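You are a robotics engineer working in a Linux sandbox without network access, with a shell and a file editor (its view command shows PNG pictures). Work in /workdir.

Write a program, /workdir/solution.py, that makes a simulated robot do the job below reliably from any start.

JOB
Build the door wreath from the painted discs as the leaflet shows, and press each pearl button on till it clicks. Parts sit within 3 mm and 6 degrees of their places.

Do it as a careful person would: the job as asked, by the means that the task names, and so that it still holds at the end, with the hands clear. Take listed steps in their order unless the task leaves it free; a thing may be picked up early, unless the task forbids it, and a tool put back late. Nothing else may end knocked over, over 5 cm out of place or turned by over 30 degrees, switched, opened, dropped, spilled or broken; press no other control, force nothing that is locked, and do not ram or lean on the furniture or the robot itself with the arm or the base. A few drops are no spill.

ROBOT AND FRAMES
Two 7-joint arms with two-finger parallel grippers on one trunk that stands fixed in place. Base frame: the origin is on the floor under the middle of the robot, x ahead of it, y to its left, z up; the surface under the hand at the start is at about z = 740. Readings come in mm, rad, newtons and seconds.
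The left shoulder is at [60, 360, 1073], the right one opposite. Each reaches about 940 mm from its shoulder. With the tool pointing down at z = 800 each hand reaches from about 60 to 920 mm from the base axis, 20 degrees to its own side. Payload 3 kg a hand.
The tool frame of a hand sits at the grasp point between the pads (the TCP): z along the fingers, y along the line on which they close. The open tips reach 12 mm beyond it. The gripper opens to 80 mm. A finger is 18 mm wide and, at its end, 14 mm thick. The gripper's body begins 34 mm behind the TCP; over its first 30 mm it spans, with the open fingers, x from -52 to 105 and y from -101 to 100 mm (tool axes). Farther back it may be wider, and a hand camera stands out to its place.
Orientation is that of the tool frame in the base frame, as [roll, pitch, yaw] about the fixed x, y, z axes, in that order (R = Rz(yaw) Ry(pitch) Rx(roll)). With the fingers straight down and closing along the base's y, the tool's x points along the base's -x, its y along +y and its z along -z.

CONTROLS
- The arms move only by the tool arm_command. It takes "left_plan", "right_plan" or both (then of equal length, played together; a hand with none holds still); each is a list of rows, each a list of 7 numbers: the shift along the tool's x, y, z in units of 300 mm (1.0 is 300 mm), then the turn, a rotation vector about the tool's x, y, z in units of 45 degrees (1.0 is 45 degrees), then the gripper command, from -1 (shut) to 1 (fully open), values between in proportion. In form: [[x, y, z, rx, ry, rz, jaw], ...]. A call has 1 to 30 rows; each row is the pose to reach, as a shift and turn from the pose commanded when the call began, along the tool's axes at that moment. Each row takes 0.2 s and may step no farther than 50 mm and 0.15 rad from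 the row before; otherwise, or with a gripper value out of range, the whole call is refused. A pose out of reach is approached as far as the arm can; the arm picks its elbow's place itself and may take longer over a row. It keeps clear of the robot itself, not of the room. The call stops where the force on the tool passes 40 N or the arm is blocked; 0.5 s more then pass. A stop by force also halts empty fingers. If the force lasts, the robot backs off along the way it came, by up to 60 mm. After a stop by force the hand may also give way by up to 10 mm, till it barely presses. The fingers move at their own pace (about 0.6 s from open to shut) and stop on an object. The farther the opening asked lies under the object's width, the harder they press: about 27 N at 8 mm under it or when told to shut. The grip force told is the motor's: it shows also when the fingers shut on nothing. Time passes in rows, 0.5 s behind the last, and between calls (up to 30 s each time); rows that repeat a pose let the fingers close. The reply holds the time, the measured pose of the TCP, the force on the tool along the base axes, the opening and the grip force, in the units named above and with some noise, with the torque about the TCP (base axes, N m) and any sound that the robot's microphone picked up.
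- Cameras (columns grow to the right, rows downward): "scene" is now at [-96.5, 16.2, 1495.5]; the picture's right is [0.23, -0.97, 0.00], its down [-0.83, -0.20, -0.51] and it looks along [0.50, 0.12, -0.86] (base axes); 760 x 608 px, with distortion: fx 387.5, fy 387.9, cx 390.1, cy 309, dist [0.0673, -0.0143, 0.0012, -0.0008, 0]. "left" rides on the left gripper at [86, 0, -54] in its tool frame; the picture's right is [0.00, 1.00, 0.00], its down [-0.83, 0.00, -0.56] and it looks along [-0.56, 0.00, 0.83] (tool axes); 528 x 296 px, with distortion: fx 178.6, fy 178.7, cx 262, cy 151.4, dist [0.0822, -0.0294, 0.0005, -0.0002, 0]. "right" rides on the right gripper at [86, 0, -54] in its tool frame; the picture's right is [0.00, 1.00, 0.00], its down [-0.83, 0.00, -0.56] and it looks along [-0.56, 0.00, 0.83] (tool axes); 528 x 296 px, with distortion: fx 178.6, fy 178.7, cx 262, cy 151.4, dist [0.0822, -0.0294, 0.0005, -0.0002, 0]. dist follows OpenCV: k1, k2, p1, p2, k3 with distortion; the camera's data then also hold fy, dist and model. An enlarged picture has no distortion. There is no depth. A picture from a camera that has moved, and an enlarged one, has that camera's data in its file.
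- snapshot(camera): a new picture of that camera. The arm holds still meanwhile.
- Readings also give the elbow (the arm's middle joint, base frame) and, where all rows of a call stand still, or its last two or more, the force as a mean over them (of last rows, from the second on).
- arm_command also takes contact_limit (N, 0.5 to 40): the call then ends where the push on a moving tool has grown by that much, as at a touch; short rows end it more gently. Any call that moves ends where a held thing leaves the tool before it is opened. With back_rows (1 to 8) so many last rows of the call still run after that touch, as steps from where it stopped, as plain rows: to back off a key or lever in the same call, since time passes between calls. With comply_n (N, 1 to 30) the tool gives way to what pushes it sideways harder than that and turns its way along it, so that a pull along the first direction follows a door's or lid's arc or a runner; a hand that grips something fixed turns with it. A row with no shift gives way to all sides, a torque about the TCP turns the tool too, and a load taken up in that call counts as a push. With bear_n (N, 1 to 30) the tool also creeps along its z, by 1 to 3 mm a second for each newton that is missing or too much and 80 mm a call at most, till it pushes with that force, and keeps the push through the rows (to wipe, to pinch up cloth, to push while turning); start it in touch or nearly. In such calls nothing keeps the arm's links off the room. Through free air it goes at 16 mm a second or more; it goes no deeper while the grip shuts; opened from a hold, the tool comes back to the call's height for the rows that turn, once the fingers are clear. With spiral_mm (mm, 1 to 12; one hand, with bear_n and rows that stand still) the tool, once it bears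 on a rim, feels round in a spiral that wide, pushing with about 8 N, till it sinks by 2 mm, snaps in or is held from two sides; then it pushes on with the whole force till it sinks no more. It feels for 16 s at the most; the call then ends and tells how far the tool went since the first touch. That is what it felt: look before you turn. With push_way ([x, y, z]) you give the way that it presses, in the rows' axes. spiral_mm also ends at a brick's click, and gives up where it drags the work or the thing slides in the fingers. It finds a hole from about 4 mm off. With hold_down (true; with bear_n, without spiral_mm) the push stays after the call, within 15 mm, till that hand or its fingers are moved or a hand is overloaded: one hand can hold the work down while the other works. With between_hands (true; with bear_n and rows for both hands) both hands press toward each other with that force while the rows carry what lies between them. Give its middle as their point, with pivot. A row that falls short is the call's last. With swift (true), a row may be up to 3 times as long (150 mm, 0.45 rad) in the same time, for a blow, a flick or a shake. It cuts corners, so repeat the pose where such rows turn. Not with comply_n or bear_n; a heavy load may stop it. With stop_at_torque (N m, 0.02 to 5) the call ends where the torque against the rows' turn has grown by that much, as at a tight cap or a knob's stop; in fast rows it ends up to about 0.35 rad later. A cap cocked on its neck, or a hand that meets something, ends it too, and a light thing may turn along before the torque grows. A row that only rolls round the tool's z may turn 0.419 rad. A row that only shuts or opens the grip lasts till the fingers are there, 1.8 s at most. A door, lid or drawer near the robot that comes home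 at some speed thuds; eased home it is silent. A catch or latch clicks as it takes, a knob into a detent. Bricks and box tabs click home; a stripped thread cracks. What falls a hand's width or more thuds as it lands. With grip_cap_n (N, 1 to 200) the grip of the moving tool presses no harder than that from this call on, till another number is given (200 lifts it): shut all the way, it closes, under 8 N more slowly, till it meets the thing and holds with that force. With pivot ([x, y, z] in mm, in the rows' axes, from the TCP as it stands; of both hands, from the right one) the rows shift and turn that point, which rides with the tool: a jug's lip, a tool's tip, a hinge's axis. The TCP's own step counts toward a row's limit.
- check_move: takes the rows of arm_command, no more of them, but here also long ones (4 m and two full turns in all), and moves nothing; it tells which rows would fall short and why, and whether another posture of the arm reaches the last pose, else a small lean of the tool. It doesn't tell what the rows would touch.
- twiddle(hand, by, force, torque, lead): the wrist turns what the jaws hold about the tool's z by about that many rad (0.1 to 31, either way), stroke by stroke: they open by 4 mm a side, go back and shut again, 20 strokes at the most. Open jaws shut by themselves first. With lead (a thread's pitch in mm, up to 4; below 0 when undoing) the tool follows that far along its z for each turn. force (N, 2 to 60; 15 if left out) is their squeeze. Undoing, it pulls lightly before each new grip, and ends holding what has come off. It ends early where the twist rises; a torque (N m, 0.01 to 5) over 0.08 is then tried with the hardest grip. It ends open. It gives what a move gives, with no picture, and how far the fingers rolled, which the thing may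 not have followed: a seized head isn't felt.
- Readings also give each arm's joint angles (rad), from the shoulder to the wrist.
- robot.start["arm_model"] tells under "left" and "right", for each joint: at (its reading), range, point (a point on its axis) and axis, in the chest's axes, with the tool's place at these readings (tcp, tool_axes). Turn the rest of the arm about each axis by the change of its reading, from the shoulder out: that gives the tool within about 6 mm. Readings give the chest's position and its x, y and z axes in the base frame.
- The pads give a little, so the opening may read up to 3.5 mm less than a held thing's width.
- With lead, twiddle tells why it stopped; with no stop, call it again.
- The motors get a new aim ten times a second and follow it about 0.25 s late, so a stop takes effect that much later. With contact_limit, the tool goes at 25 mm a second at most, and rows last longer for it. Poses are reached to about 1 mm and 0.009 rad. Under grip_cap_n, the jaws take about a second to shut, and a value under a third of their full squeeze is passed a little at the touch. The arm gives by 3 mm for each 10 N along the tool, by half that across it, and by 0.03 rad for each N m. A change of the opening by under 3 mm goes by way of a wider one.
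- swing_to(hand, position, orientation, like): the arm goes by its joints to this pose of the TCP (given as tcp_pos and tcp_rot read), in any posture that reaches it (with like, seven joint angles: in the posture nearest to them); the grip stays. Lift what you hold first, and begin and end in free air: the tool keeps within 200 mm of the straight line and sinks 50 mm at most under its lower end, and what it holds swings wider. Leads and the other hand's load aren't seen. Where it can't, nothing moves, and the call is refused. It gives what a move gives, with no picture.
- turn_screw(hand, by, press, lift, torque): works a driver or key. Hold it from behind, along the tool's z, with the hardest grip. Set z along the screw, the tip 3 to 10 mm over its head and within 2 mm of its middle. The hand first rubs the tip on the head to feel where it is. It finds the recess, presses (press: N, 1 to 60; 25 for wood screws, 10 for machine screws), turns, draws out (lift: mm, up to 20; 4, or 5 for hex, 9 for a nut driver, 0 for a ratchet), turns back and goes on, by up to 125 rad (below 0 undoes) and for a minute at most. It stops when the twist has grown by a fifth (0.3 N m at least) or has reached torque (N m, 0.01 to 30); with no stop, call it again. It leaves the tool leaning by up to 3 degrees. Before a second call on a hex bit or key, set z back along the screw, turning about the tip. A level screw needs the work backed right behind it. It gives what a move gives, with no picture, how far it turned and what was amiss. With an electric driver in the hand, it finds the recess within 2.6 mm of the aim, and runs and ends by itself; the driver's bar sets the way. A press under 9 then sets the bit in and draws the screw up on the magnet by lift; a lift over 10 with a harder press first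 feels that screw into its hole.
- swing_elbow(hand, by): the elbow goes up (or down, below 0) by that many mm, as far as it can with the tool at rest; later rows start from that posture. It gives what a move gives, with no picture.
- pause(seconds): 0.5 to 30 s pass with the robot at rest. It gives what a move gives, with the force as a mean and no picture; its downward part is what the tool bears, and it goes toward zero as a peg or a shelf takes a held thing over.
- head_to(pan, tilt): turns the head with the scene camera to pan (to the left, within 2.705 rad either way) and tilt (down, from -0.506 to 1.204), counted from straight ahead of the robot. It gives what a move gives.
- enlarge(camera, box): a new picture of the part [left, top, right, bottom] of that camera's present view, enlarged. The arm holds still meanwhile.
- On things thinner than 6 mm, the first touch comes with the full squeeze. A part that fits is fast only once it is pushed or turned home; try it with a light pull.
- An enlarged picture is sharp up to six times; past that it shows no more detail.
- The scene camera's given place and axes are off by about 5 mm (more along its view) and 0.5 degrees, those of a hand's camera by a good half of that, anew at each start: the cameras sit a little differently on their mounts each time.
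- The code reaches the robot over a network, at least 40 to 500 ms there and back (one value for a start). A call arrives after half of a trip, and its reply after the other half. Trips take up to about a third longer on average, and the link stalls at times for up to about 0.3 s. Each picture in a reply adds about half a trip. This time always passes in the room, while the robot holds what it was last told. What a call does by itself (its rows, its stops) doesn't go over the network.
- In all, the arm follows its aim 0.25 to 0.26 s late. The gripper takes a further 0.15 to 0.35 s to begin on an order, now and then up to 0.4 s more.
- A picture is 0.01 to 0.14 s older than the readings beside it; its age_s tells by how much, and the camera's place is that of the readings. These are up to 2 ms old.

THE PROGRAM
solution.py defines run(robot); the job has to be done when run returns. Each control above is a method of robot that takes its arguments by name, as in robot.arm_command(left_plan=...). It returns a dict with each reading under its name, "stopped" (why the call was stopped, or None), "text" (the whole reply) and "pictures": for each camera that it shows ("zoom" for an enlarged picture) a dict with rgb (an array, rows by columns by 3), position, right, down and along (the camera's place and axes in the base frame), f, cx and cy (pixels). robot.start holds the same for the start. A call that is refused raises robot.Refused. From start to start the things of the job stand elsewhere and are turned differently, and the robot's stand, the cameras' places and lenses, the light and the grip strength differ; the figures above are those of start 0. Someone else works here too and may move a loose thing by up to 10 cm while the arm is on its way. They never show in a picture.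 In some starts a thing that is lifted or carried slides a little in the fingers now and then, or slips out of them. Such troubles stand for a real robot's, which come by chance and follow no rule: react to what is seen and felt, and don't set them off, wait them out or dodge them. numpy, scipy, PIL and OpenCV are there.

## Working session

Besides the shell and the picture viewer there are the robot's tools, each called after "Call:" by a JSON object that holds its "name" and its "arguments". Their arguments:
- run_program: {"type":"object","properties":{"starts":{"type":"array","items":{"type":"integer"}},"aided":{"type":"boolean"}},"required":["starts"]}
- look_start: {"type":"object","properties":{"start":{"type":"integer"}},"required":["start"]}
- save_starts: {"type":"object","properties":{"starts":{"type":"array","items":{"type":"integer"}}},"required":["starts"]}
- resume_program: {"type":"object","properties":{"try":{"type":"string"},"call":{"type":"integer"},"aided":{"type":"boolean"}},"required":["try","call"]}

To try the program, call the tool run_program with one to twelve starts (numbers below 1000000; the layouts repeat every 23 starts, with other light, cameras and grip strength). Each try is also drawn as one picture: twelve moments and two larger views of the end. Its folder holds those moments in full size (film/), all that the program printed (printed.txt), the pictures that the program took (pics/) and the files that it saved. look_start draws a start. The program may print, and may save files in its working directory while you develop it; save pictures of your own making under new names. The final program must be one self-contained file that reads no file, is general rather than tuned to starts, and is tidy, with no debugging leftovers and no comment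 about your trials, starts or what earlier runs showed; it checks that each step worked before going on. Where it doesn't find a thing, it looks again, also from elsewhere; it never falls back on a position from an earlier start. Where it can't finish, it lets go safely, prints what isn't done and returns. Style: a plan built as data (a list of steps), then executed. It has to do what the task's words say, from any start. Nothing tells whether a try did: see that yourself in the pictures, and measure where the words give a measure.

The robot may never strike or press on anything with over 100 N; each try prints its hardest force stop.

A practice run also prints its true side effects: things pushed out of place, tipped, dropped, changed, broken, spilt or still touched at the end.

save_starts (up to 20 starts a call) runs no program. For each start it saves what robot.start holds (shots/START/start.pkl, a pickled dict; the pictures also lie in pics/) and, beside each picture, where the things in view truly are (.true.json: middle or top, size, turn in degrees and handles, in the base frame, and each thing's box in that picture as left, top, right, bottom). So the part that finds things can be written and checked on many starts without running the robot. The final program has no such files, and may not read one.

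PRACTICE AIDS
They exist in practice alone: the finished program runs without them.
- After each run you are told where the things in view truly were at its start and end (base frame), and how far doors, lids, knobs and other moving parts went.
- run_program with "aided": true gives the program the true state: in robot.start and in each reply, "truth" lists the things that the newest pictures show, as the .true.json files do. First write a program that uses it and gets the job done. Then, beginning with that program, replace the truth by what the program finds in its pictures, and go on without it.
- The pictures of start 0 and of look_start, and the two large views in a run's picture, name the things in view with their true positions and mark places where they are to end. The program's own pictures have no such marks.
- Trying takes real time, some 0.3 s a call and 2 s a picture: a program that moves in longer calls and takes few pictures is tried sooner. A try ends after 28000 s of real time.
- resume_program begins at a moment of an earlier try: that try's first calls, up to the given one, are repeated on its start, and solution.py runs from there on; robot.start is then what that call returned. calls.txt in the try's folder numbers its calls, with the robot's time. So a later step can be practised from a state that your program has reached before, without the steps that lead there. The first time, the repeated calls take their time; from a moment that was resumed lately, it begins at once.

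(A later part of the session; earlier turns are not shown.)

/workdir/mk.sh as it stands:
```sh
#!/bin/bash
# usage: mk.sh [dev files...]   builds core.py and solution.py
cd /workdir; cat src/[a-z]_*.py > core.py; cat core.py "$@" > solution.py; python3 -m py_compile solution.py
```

Call:
{"name": "run_program", "arguments": {"starts": [102,105,106,108,109,110,111,112]}}

```text
start 102: the program ran to its end; ended at 1153 s after 754 calls; force stops 0; side effects: none; picture: runs/022_start102/film.png
truly, at the start (base frame, mm): wreath ring middle [462.0, 172.0, 772.0], turned -91.0 degrees; short spacer middle [274.0, 437.0, 750.0], turned 73.0 degrees; violet flower disc middle [348.0, 628.0, 752.0], turned 95.0 degrees; tall spacer middle [495.0, -281.0, 763.0], turned 109.0 degrees; yellow flower disc middle [323.0, -342.0, 753.0], turned -142.0 degrees; short spacer middle [394.0, 492.0, 755.0], turned -176.0 degrees; pink flower disc middle [456.0, 390.0, 756.0], turned 10.0 degrees; tall spacer middle [608.0, -15.0, 750.0], turned 5.0 degrees; blue flower disc middle [456.0, -110.0, 756.0], turned 60.0 degrees; short spacer middle [271.0, 498.0, 746.0], turned -39.0 degrees; red flower disc middle [530.0, 636.0, 752.0], turned -33.0 degrees; tall spacer middle [267.0, -116.0, 750.0], turned 88.0 degrees; white flower disc middle [592.0, -295.0, 756.0], turned -96.0 degrees; wooden bow middle [581.0, 429.0, 758.0], turned 107.0 degrees; wooden butterfly middle [577.0, -110.0, 758.0], turned -90.0 degrees; pearl button middle [298.0, 335.0, 757.0], turned 16.0 degrees
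truly, at the end (base frame, mm): wreath ring middle [459.0, 171.0, 772.0], turned -90.0 degrees; violet flower disc middle [458.0, 78.0, 773.0], turned 22.0 degrees; yellow flower disc middle [543.0, 126.0, 789.0], turned -11.0 degrees; pink flower disc middle [544.0, 224.0, 773.0], turned -37.0 degrees; tall spacer middle [544.0, 126.0, 768.0], turned -138.0 degrees; blue flower disc middle [460.0, 273.0, 789.0], turned 15.0 degrees; red flower disc middle [374.0, 225.0, 773.0], turned -15.0 degrees; white flower disc middle [374.0, 127.0, 789.0], turned -124.0 degrees; wooden bow middle [313.0, 176.0, 799.0], turned -91.0 degrees; wooden butterfly middle [530.0, 55.0, 799.0], turned -90.0 degrees; pearl button middle [374.0, 127.0, 805.0], turned -3.0 degrees; pearl button middle [458.0, 77.0, 789.0], turned -89.0 degrees; pearl button middle [544.0, 224.0, 789.0], turned -67.0 degrees; pearl button middle [543.0, 126.0, 805.0], turned 76.0 degrees; pearl button middle [460.0, 273.0, 805.0], turned 18.0 degrees; pearl button middle [374.0, 225.0, 789.0], turned -142.0 degrees
[203 246s] >>> picture 2, short spacer at -90 degrees from the hanger: the left hand did not arrive: stopped in row 11 (left hand): the held thing left the tool; the commanded pose is now the measured one
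[720 1092s] >>> picture 7, bow at 180 degrees from the hanger: the left hand did not arrive: stopped in row 10 (left hand): the held thing left the tool; the commanded pose is now the measured one
END calls 754 pics 310 robot 1153s real 1150s cpu 180s done 20

start 105: the program ran to its end; ended at 906 s after 569 calls; force stops 0; side effects: none; picture: runs/022_start105/film.png
truly, at the start (base frame, mm): wreath ring middle [613.0, 288.0, 772.0], turned -88.0 degrees; short spacer middle [590.0, 720.0, 755.0], turned 67.0 degrees; violet flower disc middle [503.0, 670.0, 756.0], turned -90.0 degrees; tall spacer middle [591.0, -209.0, 754.0], turned -54.0 degrees; yellow flower disc middle [463.0, -146.0, 756.0], turned 33.0 degrees; short spacer middle [454.0, 806.0, 746.0], turned -76.0 degrees; pink flower disc middle [606.0, 540.0, 756.0], turned 10.0 degrees; tall spacer middle [655.0, -250.0, 754.0], turned 8.0 degrees; blue flower disc middle [606.0, 40.0, 756.0], turned 60.0 degrees; short spacer middle [499.0, 551.0, 755.0], turned -44.0 degrees; red flower disc middle [747.0, 777.0, 752.0], turned -136.0 degrees; tall spacer middle [606.0, -49.0, 763.0], turned -90.0 degrees; white flower disc middle [709.0, -90.0, 756.0], turned 160.0 degrees; wooden bow middle [716.0, 540.0, 758.0], turned -90.0 degrees; wooden butterfly middle [727.0, 40.0, 758.0], turned -90.0 degrees; pearl button middle [466.0, 455.0, 748.0], turned -48.0 degrees
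truly, at the end (base frame, mm): wreath ring middle [612.0, 289.0, 772.0], turned -88.0 degrees; short spacer middle [694.0, 345.0, 760.0], turned 9.0 degrees; violet flower disc middle [615.0, 196.0, 773.0], turned -59.0 degrees; yellow flower disc middle [698.0, 248.0, 789.0], turned 3.0 degrees; pink flower disc middle [695.0, 345.0, 773.0], turned -3.0 degrees; tall spacer middle [698.0, 248.0, 768.0], turned -37.0 degrees; blue flower disc middle [609.0, 391.0, 789.0], turned 91.0 degrees; short spacer middle [525.0, 340.0, 760.0], turned -37.0 degrees; red flower disc middle [525.0, 340.0, 773.0], turned -152.0 degrees; tall spacer middle [529.0, 242.0, 768.0], turned -105.0 degrees; white flower disc middle [529.0, 242.0, 789.0], turned -167.0 degrees; wooden bow middle [466.0, 289.0, 799.0], turned -89.0 degrees; wooden butterfly middle [688.0, 176.0, 799.0], turned -88.0 degrees; pearl button middle [695.0, 345.0, 789.0], turned -106.0 degrees; pearl button middle [528.0, 242.0, 805.0], turned 161.0 degrees; pearl button middle [525.0, 340.0, 789.0], turned 16.0 degrees
END calls 569 pics 230 robot 906s real 966s cpu 121s done 20

start 106: the program ran to its end; ended at 1143 s after 596 calls; force stops 0; side effects: none; picture: runs/022_start106/film.png
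truly, at the start (base frame, mm): wreath ring middle [595.0, 154.0, 772.0], turned -88.0 degrees; short spacer middle [520.0, 645.0, 746.0], turned 104.0 degrees; violet flower disc middle [503.0, 520.0, 756.0], turned -90.0 degrees; tall spacer middle [803.0, -114.0, 754.0], turned 68.0 degrees; yellow flower disc middle [503.0, -240.0, 756.0], turned -40.0 degrees; short spacer middle [504.0, 375.0, 755.0], turned -92.0 degrees; pink flower disc middle [606.0, 390.0, 756.0], turned 10.0 degrees; tall spacer middle [606.0, -243.0, 763.0], turned -90.0 degrees; blue flower disc middle [606.0, -110.0, 756.0], turned 60.0 degrees; short spacer middle [684.0, 659.0, 746.0], turned -112.0 degrees; red flower disc middle [709.0, 520.0, 756.0], turned 110.0 degrees; tall spacer middle [545.0, -351.0, 754.0], turned -179.0 degrees; white flower disc middle [767.0, -310.0, 755.0], turned 37.0 degrees; wooden bow middle [716.0, 390.0, 758.0], turned -90.0 degrees; wooden butterfly middle [740.0, -86.0, 758.0], turned 87.0 degrees; pearl button middle [414.0, 420.0, 748.0], turned 123.0 degrees
truly, at the end (base frame, mm): wreath ring middle [594.0, 150.0, 772.0], turned -88.0 degrees; short spacer middle [678.0, 206.0, 760.0], turned -13.0 degrees; violet flower disc middle [598.0, 57.0, 773.0], turned 143.0 degrees; tall spacer middle [511.0, 102.0, 768.0], turned 57.0 degrees; yellow flower disc middle [680.0, 108.0, 789.0], turned -81.0 degrees; short spacer middle [507.0, 200.0, 760.0], turned -119.0 degrees; pink flower disc middle [677.0, 206.0, 773.0], turned -32.0 degrees; tall spacer middle [590.0, 252.0, 768.0], turned 36.0 degrees; blue flower disc middle [590.0, 252.0, 789.0], turned 92.0 degrees; short spacer middle [597.0, 57.0, 760.0], turned -141.0 degrees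; red flower disc middle [508.0, 200.0, 773.0], turned 129.0 degrees; tall spacer middle [681.0, 109.0, 768.0], turned 152.0 degrees; white flower disc middle [511.0, 102.0, 789.0], turned 38.0 degrees; wooden bow middle [449.0, 149.0, 799.0], turned -87.0 degrees; wooden butterfly middle [670.0, 37.0, 799.0], turned -88.0 degrees; pearl button middle [598.0, 56.0, 789.0], turned 158.0 degrees
END calls 596 pics 243 robot 1143s real 1097s cpu 130s done 20

start 108: the program ran to its end; ended at 1007 s after 643 calls; force stops 0; side effects: none; picture: runs/022_start108/film.png
truly, at the start (base frame, mm): wreath ring middle [551.0, 235.0, 772.0], turned -91.0 degrees; short spacer middle [454.0, 484.0, 755.0], turned -3.0 degrees; violet flower disc middle [453.0, 620.0, 756.0], turned -90.0 degrees; tall spacer middle [515.0, -264.0, 754.0], turned -173.0 degrees; yellow flower disc middle [405.0, -195.0, 756.0], turned 122.0 degrees; short spacer middle [474.0, 740.0, 746.0], turned -47.0 degrees; pink flower disc middle [556.0, 490.0, 756.0], turned 10.0 degrees; tall spacer middle [696.0, 81.0, 750.0], turned -174.0 degrees; blue flower disc middle [554.0, 1.0, 756.0], turned 59.0 degrees; short spacer middle [521.0, 731.0, 746.0], turned 127.0 degrees; red flower disc middle [659.0, 620.0, 756.0], turned 110.0 degrees; tall spacer middle [399.0, 66.0, 763.0], turned -10.0 degrees; white flower disc middle [719.0, -215.0, 754.0], turned -61.0 degrees; wooden bow middle [666.0, 490.0, 758.0], turned -90.0 degrees; wooden butterfly middle [674.0, -2.0, 758.0], turned -91.0 degrees; pearl button middle [368.0, 408.0, 748.0], turned -93.0 degrees
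truly, at the end (base frame, mm): wreath ring middle [547.0, 229.0, 772.0], turned -92.0 degrees; short spacer middle [463.0, 285.0, 760.0], turned 9.0 degrees; violet flower disc middle [544.0, 135.0, 773.0], turned -121.0 degrees; tall spacer middle [550.0, 331.0, 768.0], turned -137.0 degrees; yellow flower disc middle [630.0, 181.0, 789.0], turned -121.0 degrees; short spacer middle [544.0, 135.0, 760.0], turned -142.0 degrees; pink flower disc middle [634.0, 279.0, 773.0], turned -53.0 degrees; tall spacer middle [630.0, 181.0, 768.0], turned -121.0 degrees; blue flower disc middle [550.0, 331.0, 789.0], turned 43.0 degrees; short spacer middle [634.0, 280.0, 760.0], turned 37.0 degrees; red flower disc middle [464.0, 285.0, 773.0], turned 6.0 degrees; white flower disc middle [460.0, 187.0, 789.0], turned -43.0 degrees; wooden bow middle [402.0, 238.0, 799.0], turned -92.0 degrees; wooden butterfly middle [615.0, 111.0, 799.0], turned -92.0 degrees; pearl button middle [544.0, 135.0, 789.0], turned -80.0 degrees; pearl button middle [550.0, 331.0, 805.0], turned 45.0 degrees
[109 124s] >>> picture 2, short spacer at 150 degrees from the hanger: the short spacer is not where it was seen
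END calls 643 pics 269 robot 1007s real 1027s cpu 157s done 20

start 109: the program ran to its end; ended at 921 s after 557 calls; force stops 0; side effects: none; picture: runs/022_start109/film.png
truly, at the start (base frame, mm): wreath ring middle [561.0, 97.0, 772.0], turned -85.0 degrees; short spacer middle [611.0, 480.0, 755.0], turned 7.0 degrees; violet flower disc middle [453.0, 470.0, 756.0], turned -90.0 degrees; tall spacer middle [632.0, -414.0, 754.0], turned 8.0 degrees; yellow flower disc middle [453.0, -290.0, 756.0], turned -40.0 degrees; short spacer middle [396.0, 610.0, 746.0], turned -92.0 degrees; pink flower disc middle [556.0, 340.0, 756.0], turned 10.0 degrees; tall spacer middle [579.0, -448.0, 754.0], turned -180.0 degrees; blue flower disc middle [556.0, -160.0, 756.0], turned 60.0 degrees; short spacer middle [364.0, 365.0, 746.0], turned -163.0 degrees; red flower disc middle [758.0, 564.0, 752.0], turned -115.0 degrees; tall spacer middle [584.0, -321.0, 763.0], turned 176.0 degrees; white flower disc middle [835.0, -250.0, 747.0], turned -129.0 degrees; wooden bow middle [666.0, 340.0, 758.0], turned -90.0 degrees; wooden butterfly middle [677.0, -160.0, 758.0], turned -90.0 degrees; pearl button middle [372.0, 165.0, 748.0], turned 79.0 degrees
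truly, at the end (base frame, mm): wreath ring middle [564.0, 98.0, 772.0], turned -85.0 degrees; short spacer middle [644.0, 159.0, 760.0], turned -84.0 degrees; violet flower disc middle [573.0, 5.0, 773.0], turned -48.0 degrees; tall spacer middle [554.0, 200.0, 768.0], turned -16.0 degrees; yellow flower disc middle [653.0, 62.0, 789.0], turned -85.0 degrees; pink flower disc middle [644.0, 159.0, 773.0], turned 18.0 degrees; tall spacer middle [653.0, 62.0, 768.0], turned -123.0 degrees; blue flower disc middle [554.0, 200.0, 789.0], turned 52.0 degrees; red flower disc middle [475.0, 143.0, 773.0], turned 147.0 degrees; tall spacer middle [484.0, 46.0, 768.0], turned 166.0 degrees; white flower disc middle [485.0, 46.0, 789.0], turned -140.0 degrees; wooden bow middle [419.0, 89.0, 799.0], turned -84.0 degrees; wooden butterfly middle [647.0, -10.0, 799.0], turned -84.0 degrees; pearl button middle [475.0, 143.0, 789.0], turned 72.0 degrees; pearl button middle [644.0, 159.0, 789.0], turned -164.0 degrees; pearl button middle [573.0, 5.0, 789.0], turned 17.0 degrees
END calls 557 pics 226 robot 921s real 951s cpu 120s done 20

start 110: the program ran to its end; ended at 954 s after 640 calls; force stops 0; side effects: none; picture: runs/022_start110/film.png
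truly, at the start (base frame, mm): wreath ring middle [511.0, 264.0, 772.0], turned -86.0 degrees; short spacer middle [331.0, 491.0, 751.0], turned -110.0 degrees; violet flower disc middle [403.0, 620.0, 756.0], turned -90.0 degrees; tall spacer middle [488.0, -268.0, 754.0], turned 99.0 degrees; yellow flower disc middle [361.0, -199.0, 756.0], turned 37.0 degrees; short spacer middle [342.0, 436.0, 755.0], turned -172.0 degrees; pink flower disc middle [506.0, 490.0, 756.0], turned 10.0 degrees; tall spacer middle [323.0, -82.0, 750.0], turned 91.0 degrees; blue flower disc middle [506.0, -10.0, 756.0], turned 60.0 degrees; red flower disc middle [551.0, 744.0, 752.0], turned 10.0 degrees; tall spacer middle [746.0, -107.0, 754.0], turned -113.0 degrees; white flower disc middle [609.0, -140.0, 756.0], turned 160.0 degrees; wooden bow middle [687.0, 549.0, 755.0], turned 145.0 degrees; wooden butterfly middle [627.0, -10.0, 758.0], turned -90.0 degrees; pearl button middle [389.0, 459.0, 757.0], turned 151.0 degrees; pearl button middle [702.0, -9.0, 748.0], turned 90.0 degrees
truly, at the end (base frame, mm): wreath ring middle [507.0, 265.0, 772.0], turned -86.0 degrees; violet flower disc middle [513.0, 172.0, 773.0], turned -130.0 degrees; yellow flower disc middle [594.0, 226.0, 789.0], turned -2.0 degrees; pink flower disc middle [587.0, 323.0, 773.0], turned -45.0 degrees; blue flower disc middle [500.0, 367.0, 789.0], turned 107.0 degrees; red flower disc middle [418.0, 312.0, 773.0], turned -92.0 degrees; tall spacer middle [425.0, 215.0, 768.0], turned -23.0 degrees; white flower disc middle [425.0, 214.0, 789.0], turned -164.0 degrees; wooden bow middle [361.0, 259.0, 799.0], turned -86.0 degrees; wooden butterfly middle [586.0, 155.0, 799.0], turned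 -87.0 degrees; pearl button middle [418.0, 312.0, 789.0], turned 154.0 degrees; pearl button middle [513.0, 171.0, 789.0], turned 136.0 degrees; pearl button middle [588.0, 324.0, 789.0], turned 80.0 degrees; pearl button middle [500.0, 367.0, 805.0], turned -2.0 degrees; pearl button middle [594.0, 226.0, 805.0], turned 86.0 degrees; pearl button middle [425.0, 215.0, 805.0], turned 9.0 degrees
END calls 640 pics 245 robot 954s real 1039s cpu 138s done 20

start 111: the program ran to its end; ended at 1094 s after 701 calls; force stops 0; side effects: none; picture: runs/022_start111/film.png
truly, at the start (base frame, mm): wreath ring middle [459.0, 297.0, 772.0], turned -88.0 degrees; short spacer middle [398.0, 839.0, 746.0], turned -178.0 degrees; violet flower disc middle [353.0, 670.0, 756.0], turned -90.0 degrees; tall spacer middle [583.0, 66.0, 763.0], turned 126.0 degrees; yellow flower disc middle [316.0, -159.0, 756.0], turned 34.0 degrees; pink flower disc middle [456.0, 540.0, 756.0], turned 10.0 degrees; tall spacer middle [307.0, 72.0, 763.0], turned 89.0 degrees; blue flower disc middle [456.0, 40.0, 756.0], turned 60.0 degrees; short spacer middle [577.0, 466.0, 751.0], turned 16.0 degrees; red flower disc middle [618.0, 735.0, 756.0], turned 137.0 degrees; tall spacer middle [266.0, 174.0, 754.0], turned 84.0 degrees; white flower disc middle [634.0, -171.0, 754.0], turned -79.0 degrees; wooden bow middle [566.0, 540.0, 758.0], turned -90.0 degrees; wooden butterfly middle [619.0, -31.0, 758.0], turned -167.0 degrees; pearl button middle [578.0, 610.0, 757.0], turned -177.0 degrees; pearl button middle [264.0, 7.0, 748.0], turned 165.0 degrees
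truly, at the end (base frame, mm): wreath ring middle [466.0, 301.0, 772.0], turned -88.0 degrees; violet flower disc middle [470.0, 207.0, 773.0], turned 120.0 degrees; tall spacer middle [462.0, 403.0, 768.0], turned 100.0 degrees; yellow flower disc middle [552.0, 260.0, 789.0], turned 16.0 degrees; pink flower disc middle [548.0, 357.0, 773.0], turned -50.0 degrees; tall spacer middle [552.0, 259.0, 768.0], turned 83.0 degrees; blue flower disc middle [462.0, 403.0, 789.0], turned 90.0 degrees; short spacer middle [549.0, 357.0, 760.0], turned -17.0 degrees; red flower disc middle [379.0, 350.0, 773.0], turned -177.0 degrees; white flower disc middle [383.0, 252.0, 789.0], turned -79.0 degrees; wooden bow middle [320.0, 300.0, 799.0], turned -87.0 degrees; wooden butterfly middle [542.0, 188.0, 799.0], turned -88.0 degrees; pearl button middle [469.0, 207.0, 789.0], turned 89.0 degrees; pearl button middle [383.0, 253.0, 805.0], turned -120.0 degrees; pearl button middle [379.0, 351.0, 789.0], turned 50.0 degrees; pearl button middle [552.0, 259.0, 805.0], turned 179.0 degrees
END calls 700 pics 281 robot 1094s real 1115s cpu 162s done 20

start 112: the program ran to its end; ended at 978 s after 567 calls; force stops 0; side effects: none; picture: runs/022_start112/film.png
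truly, at the start (base frame, mm): wreath ring middle [507.0, 180.0, 772.0], turned -89.0 degrees; short spacer middle [410.0, 705.0, 746.0], turned 114.0 degrees; violet flower disc middle [403.0, 570.0, 756.0], turned -90.0 degrees; tall spacer middle [470.0, -338.0, 754.0], turned 7.0 degrees; yellow flower disc middle [348.0, -311.0, 752.0], turned -116.0 degrees; short spacer middle [352.0, 466.0, 755.0], turned 82.0 degrees; pink flower disc middle [506.0, 440.0, 756.0], turned 10.0 degrees; tall spacer middle [658.0, -123.0, 763.0], turned -11.0 degrees; blue flower disc middle [506.0, -60.0, 756.0], turned 60.0 degrees; short spacer middle [589.0, 683.0, 746.0], turned -36.0 degrees; red flower disc middle [609.0, 570.0, 756.0], turned 110.0 degrees; tall spacer middle [749.0, -81.0, 754.0], turned -93.0 degrees; white flower disc middle [627.0, -261.0, 755.0], turned 144.0 degrees; wooden bow middle [616.0, 440.0, 758.0], turned -90.0 degrees; wooden butterfly middle [627.0, -60.0, 758.0], turned -90.0 degrees; pearl button middle [603.0, 338.0, 748.0], turned -108.0 degrees
truly, at the end (base frame, mm): wreath ring middle [508.0, 181.0, 772.0], turned -90.0 degrees; violet flower disc middle [508.0, 87.0, 773.0], turned -165.0 degrees; tall spacer middle [593.0, 136.0, 768.0], turned -42.0 degrees; yellow flower disc middle [593.0, 136.0, 789.0], turned -73.0 degrees; short spacer middle [424.0, 234.0, 760.0], turned 13.0 degrees; pink flower disc middle [593.0, 234.0, 773.0], turned 25.0 degrees; tall spacer middle [424.0, 137.0, 768.0], turned 65.0 degrees; blue flower disc middle [509.0, 283.0, 789.0], turned 31.0 degrees; short spacer middle [593.0, 234.0, 760.0], turned -20.0 degrees; red flower disc middle [424.0, 234.0, 773.0], turned 112.0 degrees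; tall spacer middle [508.0, 283.0, 768.0], turned 21.0 degrees; white flower disc middle [424.0, 136.0, 789.0], turned -97.0 degrees; wooden bow middle [363.0, 185.0, 799.0], turned -90.0 degrees; wooden butterfly middle [580.0, 65.0, 799.0], turned -91.0 degrees; pearl button middle [424.0, 234.0, 789.0], turned -159.0 degrees; pearl button middle [593.0, 136.0, 805.0], turned 23.0 degrees
END calls 567 pics 230 robot 978s real 951s cpu 120s done 20
```

```bash
cd /workdir && ls runs | tail -12 && ls runs/022_start108 && tail -3 solution.py | cut -c1-150 && python3 /tmp/w/unused.py; awk 'length>120{print FILENAME": "FNR}' src/*.py; for s in 102 105 106 108 109 110 111 112; do echo == $s; grep -hE "onward|STOPPED|REFUSED|push_home|recover|SLIDE" runs/022_start$s/log.txt | cut -c1-150; done
```

```text
019_start105
019_start106
020_start105
021_start106
022_start102
022_start105
022_start106
022_start108
022_start109
022_start110
022_start111
022_start112
calls.txt
film
film.png
log.txt
over.pkl
pics
printed.txt
rec.pkl
solution.py
    open('log.txt', 'w').write('\n'.join(LINES) + '\n')
    if not os.environ.get('REPLAY'): pickle.dump(dict(start=robot.start, log=robot.log, fits=FITS, worlds=WORLDS, mounts={c.name: c.mount for c in [B[
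    pickle.dump(OVER, open('over.pkl', 'wb'))
local __init__ self
undefined set()
== 102
[202 242s]    onward rank 0 of 20 (0.7 cpu)
[203 246s] STOPPED stopped in row 11 (left hand): the held thing left the tool; the commanded pose is now the measured one
[372 474s]    choose tall spacer at [608.6 -15.  750.9] tilt 90: right direct False cost 1.9 width 29.9 play 4 tool [608.6 -15.  762.5 -32.2   0.   -0
[379 488s]    choose tall spacer at [608.4 -14.8 750.9] tilt 90: right direct False cost 3.1 width 29.8 play 4 tool [608.4 -14.8 762.5 -32.2   0.   -0
[398 526s]    onward rank 1 of 20 (1.0 cpu)
[422 578s]    onward rank 0 of 20 (3.8 cpu)
[460 666s]    onward rank 0 of 20 (2.2 cpu)
[720 1092s] STOPPED stopped in row 10 (left hand): the held thing left the tool; the commanded pose is now the measured one
== 105
== 106
== 108
[338 474s]    onward rank 0 of 20 (0.9 cpu)
[353 507s]    onward rank 0 of 20 (3.8 cpu)
[464 721s]    choose pearl button at [706.  413.5 748. ] tilt 0: left direct False cost -9.3 width 18.0 play 4 tool [706.  413.5 762.5 -19.7  -0.   -0
[466 726s]    choose pearl button at [705.  413.5 748. ] tilt 0: left direct False cost -9.8 width 18.0 play 4 tool [705.  413.5 762.5 -19.7  -0.   -0
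== 109
== 110
[367 510s]    onward rank 0 of 20 (3.8 cpu)
== 111
[478 721s] REFUSED swing_to it found no way there; nothing moved
[665 1014s]    onward rank 0 of 20 (1.3 cpu)
== 112
[501 858s]    choose pearl button at [ 357.1 -162.5  751.7] tilt 35: left direct False cost -1.9 width 22.3 play 4 tool [ 357.1 -162.5  762.5    0.4  
```

View /workdir/runs/022_start102/film.png

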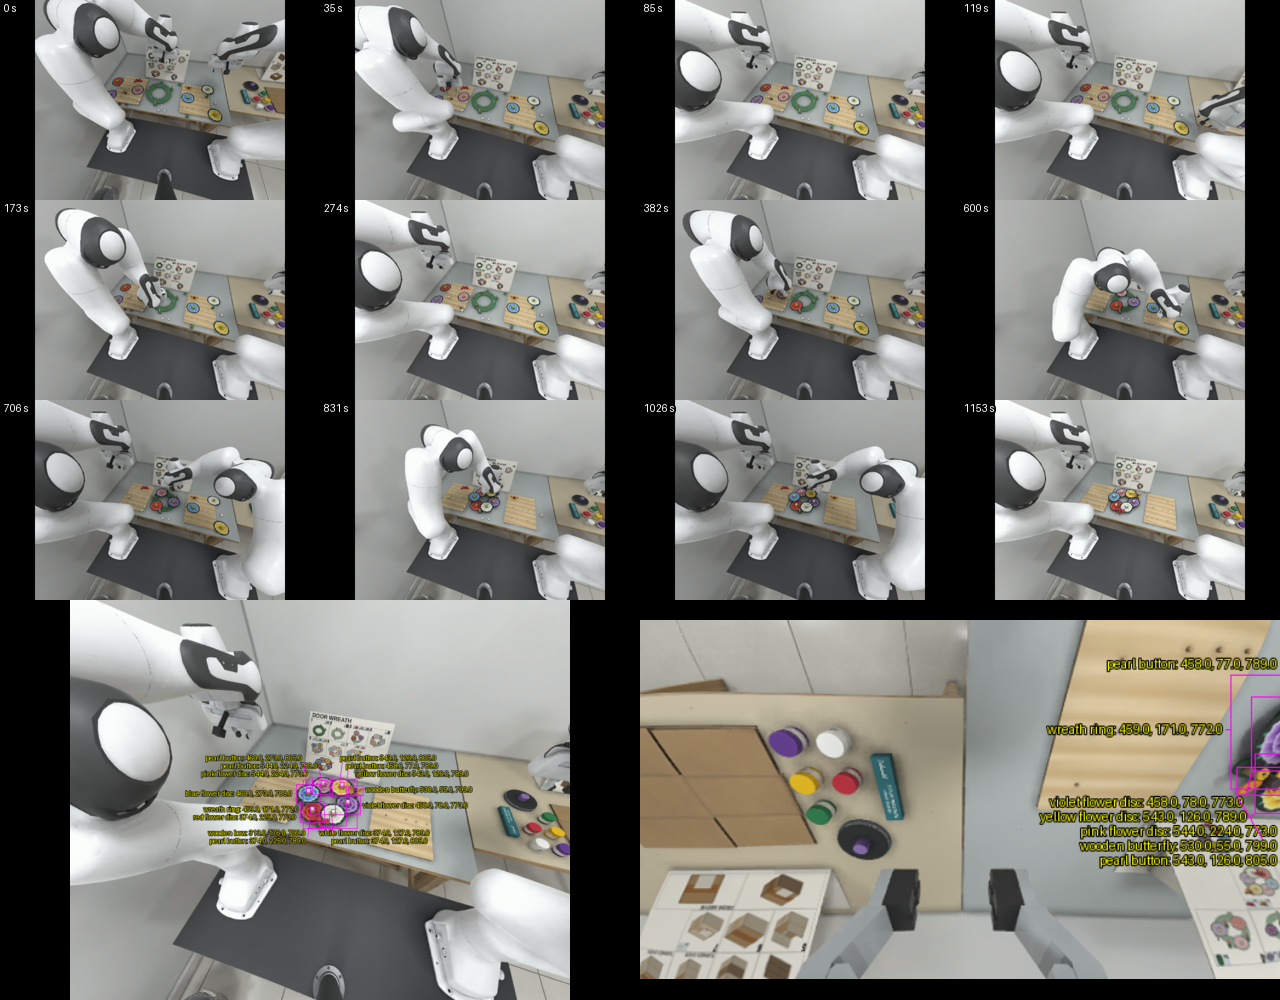

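```bash
cd /workdir && mkdir -p old/src_run22 && cp src/*.py old/src_run22/ && ./mk.sh && tail -12 solution.py && grep -nE "open\(|pickle|truth|import " solution.py; ls runs/022_start108/film | head -30; grep -l "truly" -r runs/022_start108 --include=*.txt --include=*.json | head; md5sum solution.py
```

```text
            except (Setback, self.robot.Refused) as setback:
                print(f"clearing the hands: {setback}")


def run(robot):
    builder = Builder(robot)
    steps = list(PLAN)
    while steps and builder.carry_out(steps[0]):
        print(f"done: {steps.pop(0)}")
    builder.finish()
    for step in steps:
        print(f"NOT DONE: {step}")
6:from dataclasses import dataclass
7:from itertools import accumulate, islice, product
8:from operator import itemgetter
10:import cv2
11:import numpy as np
12:from numpy.linalg import inv, norm
13:from scipy.optimize import linear_sum_assignment
14:from scipy.spatial.transform import Rotation
00_0s.png
01_37s.png
02_79s.png
03_113s.png
04_162s.png
05_234s.png
06_328s.png
07_455s.png
08_629s.png
09_740s.png
10_870s.png
11_1007s.png
bc14341cd9d1d54ced35d3239537df2c  solution.py
```

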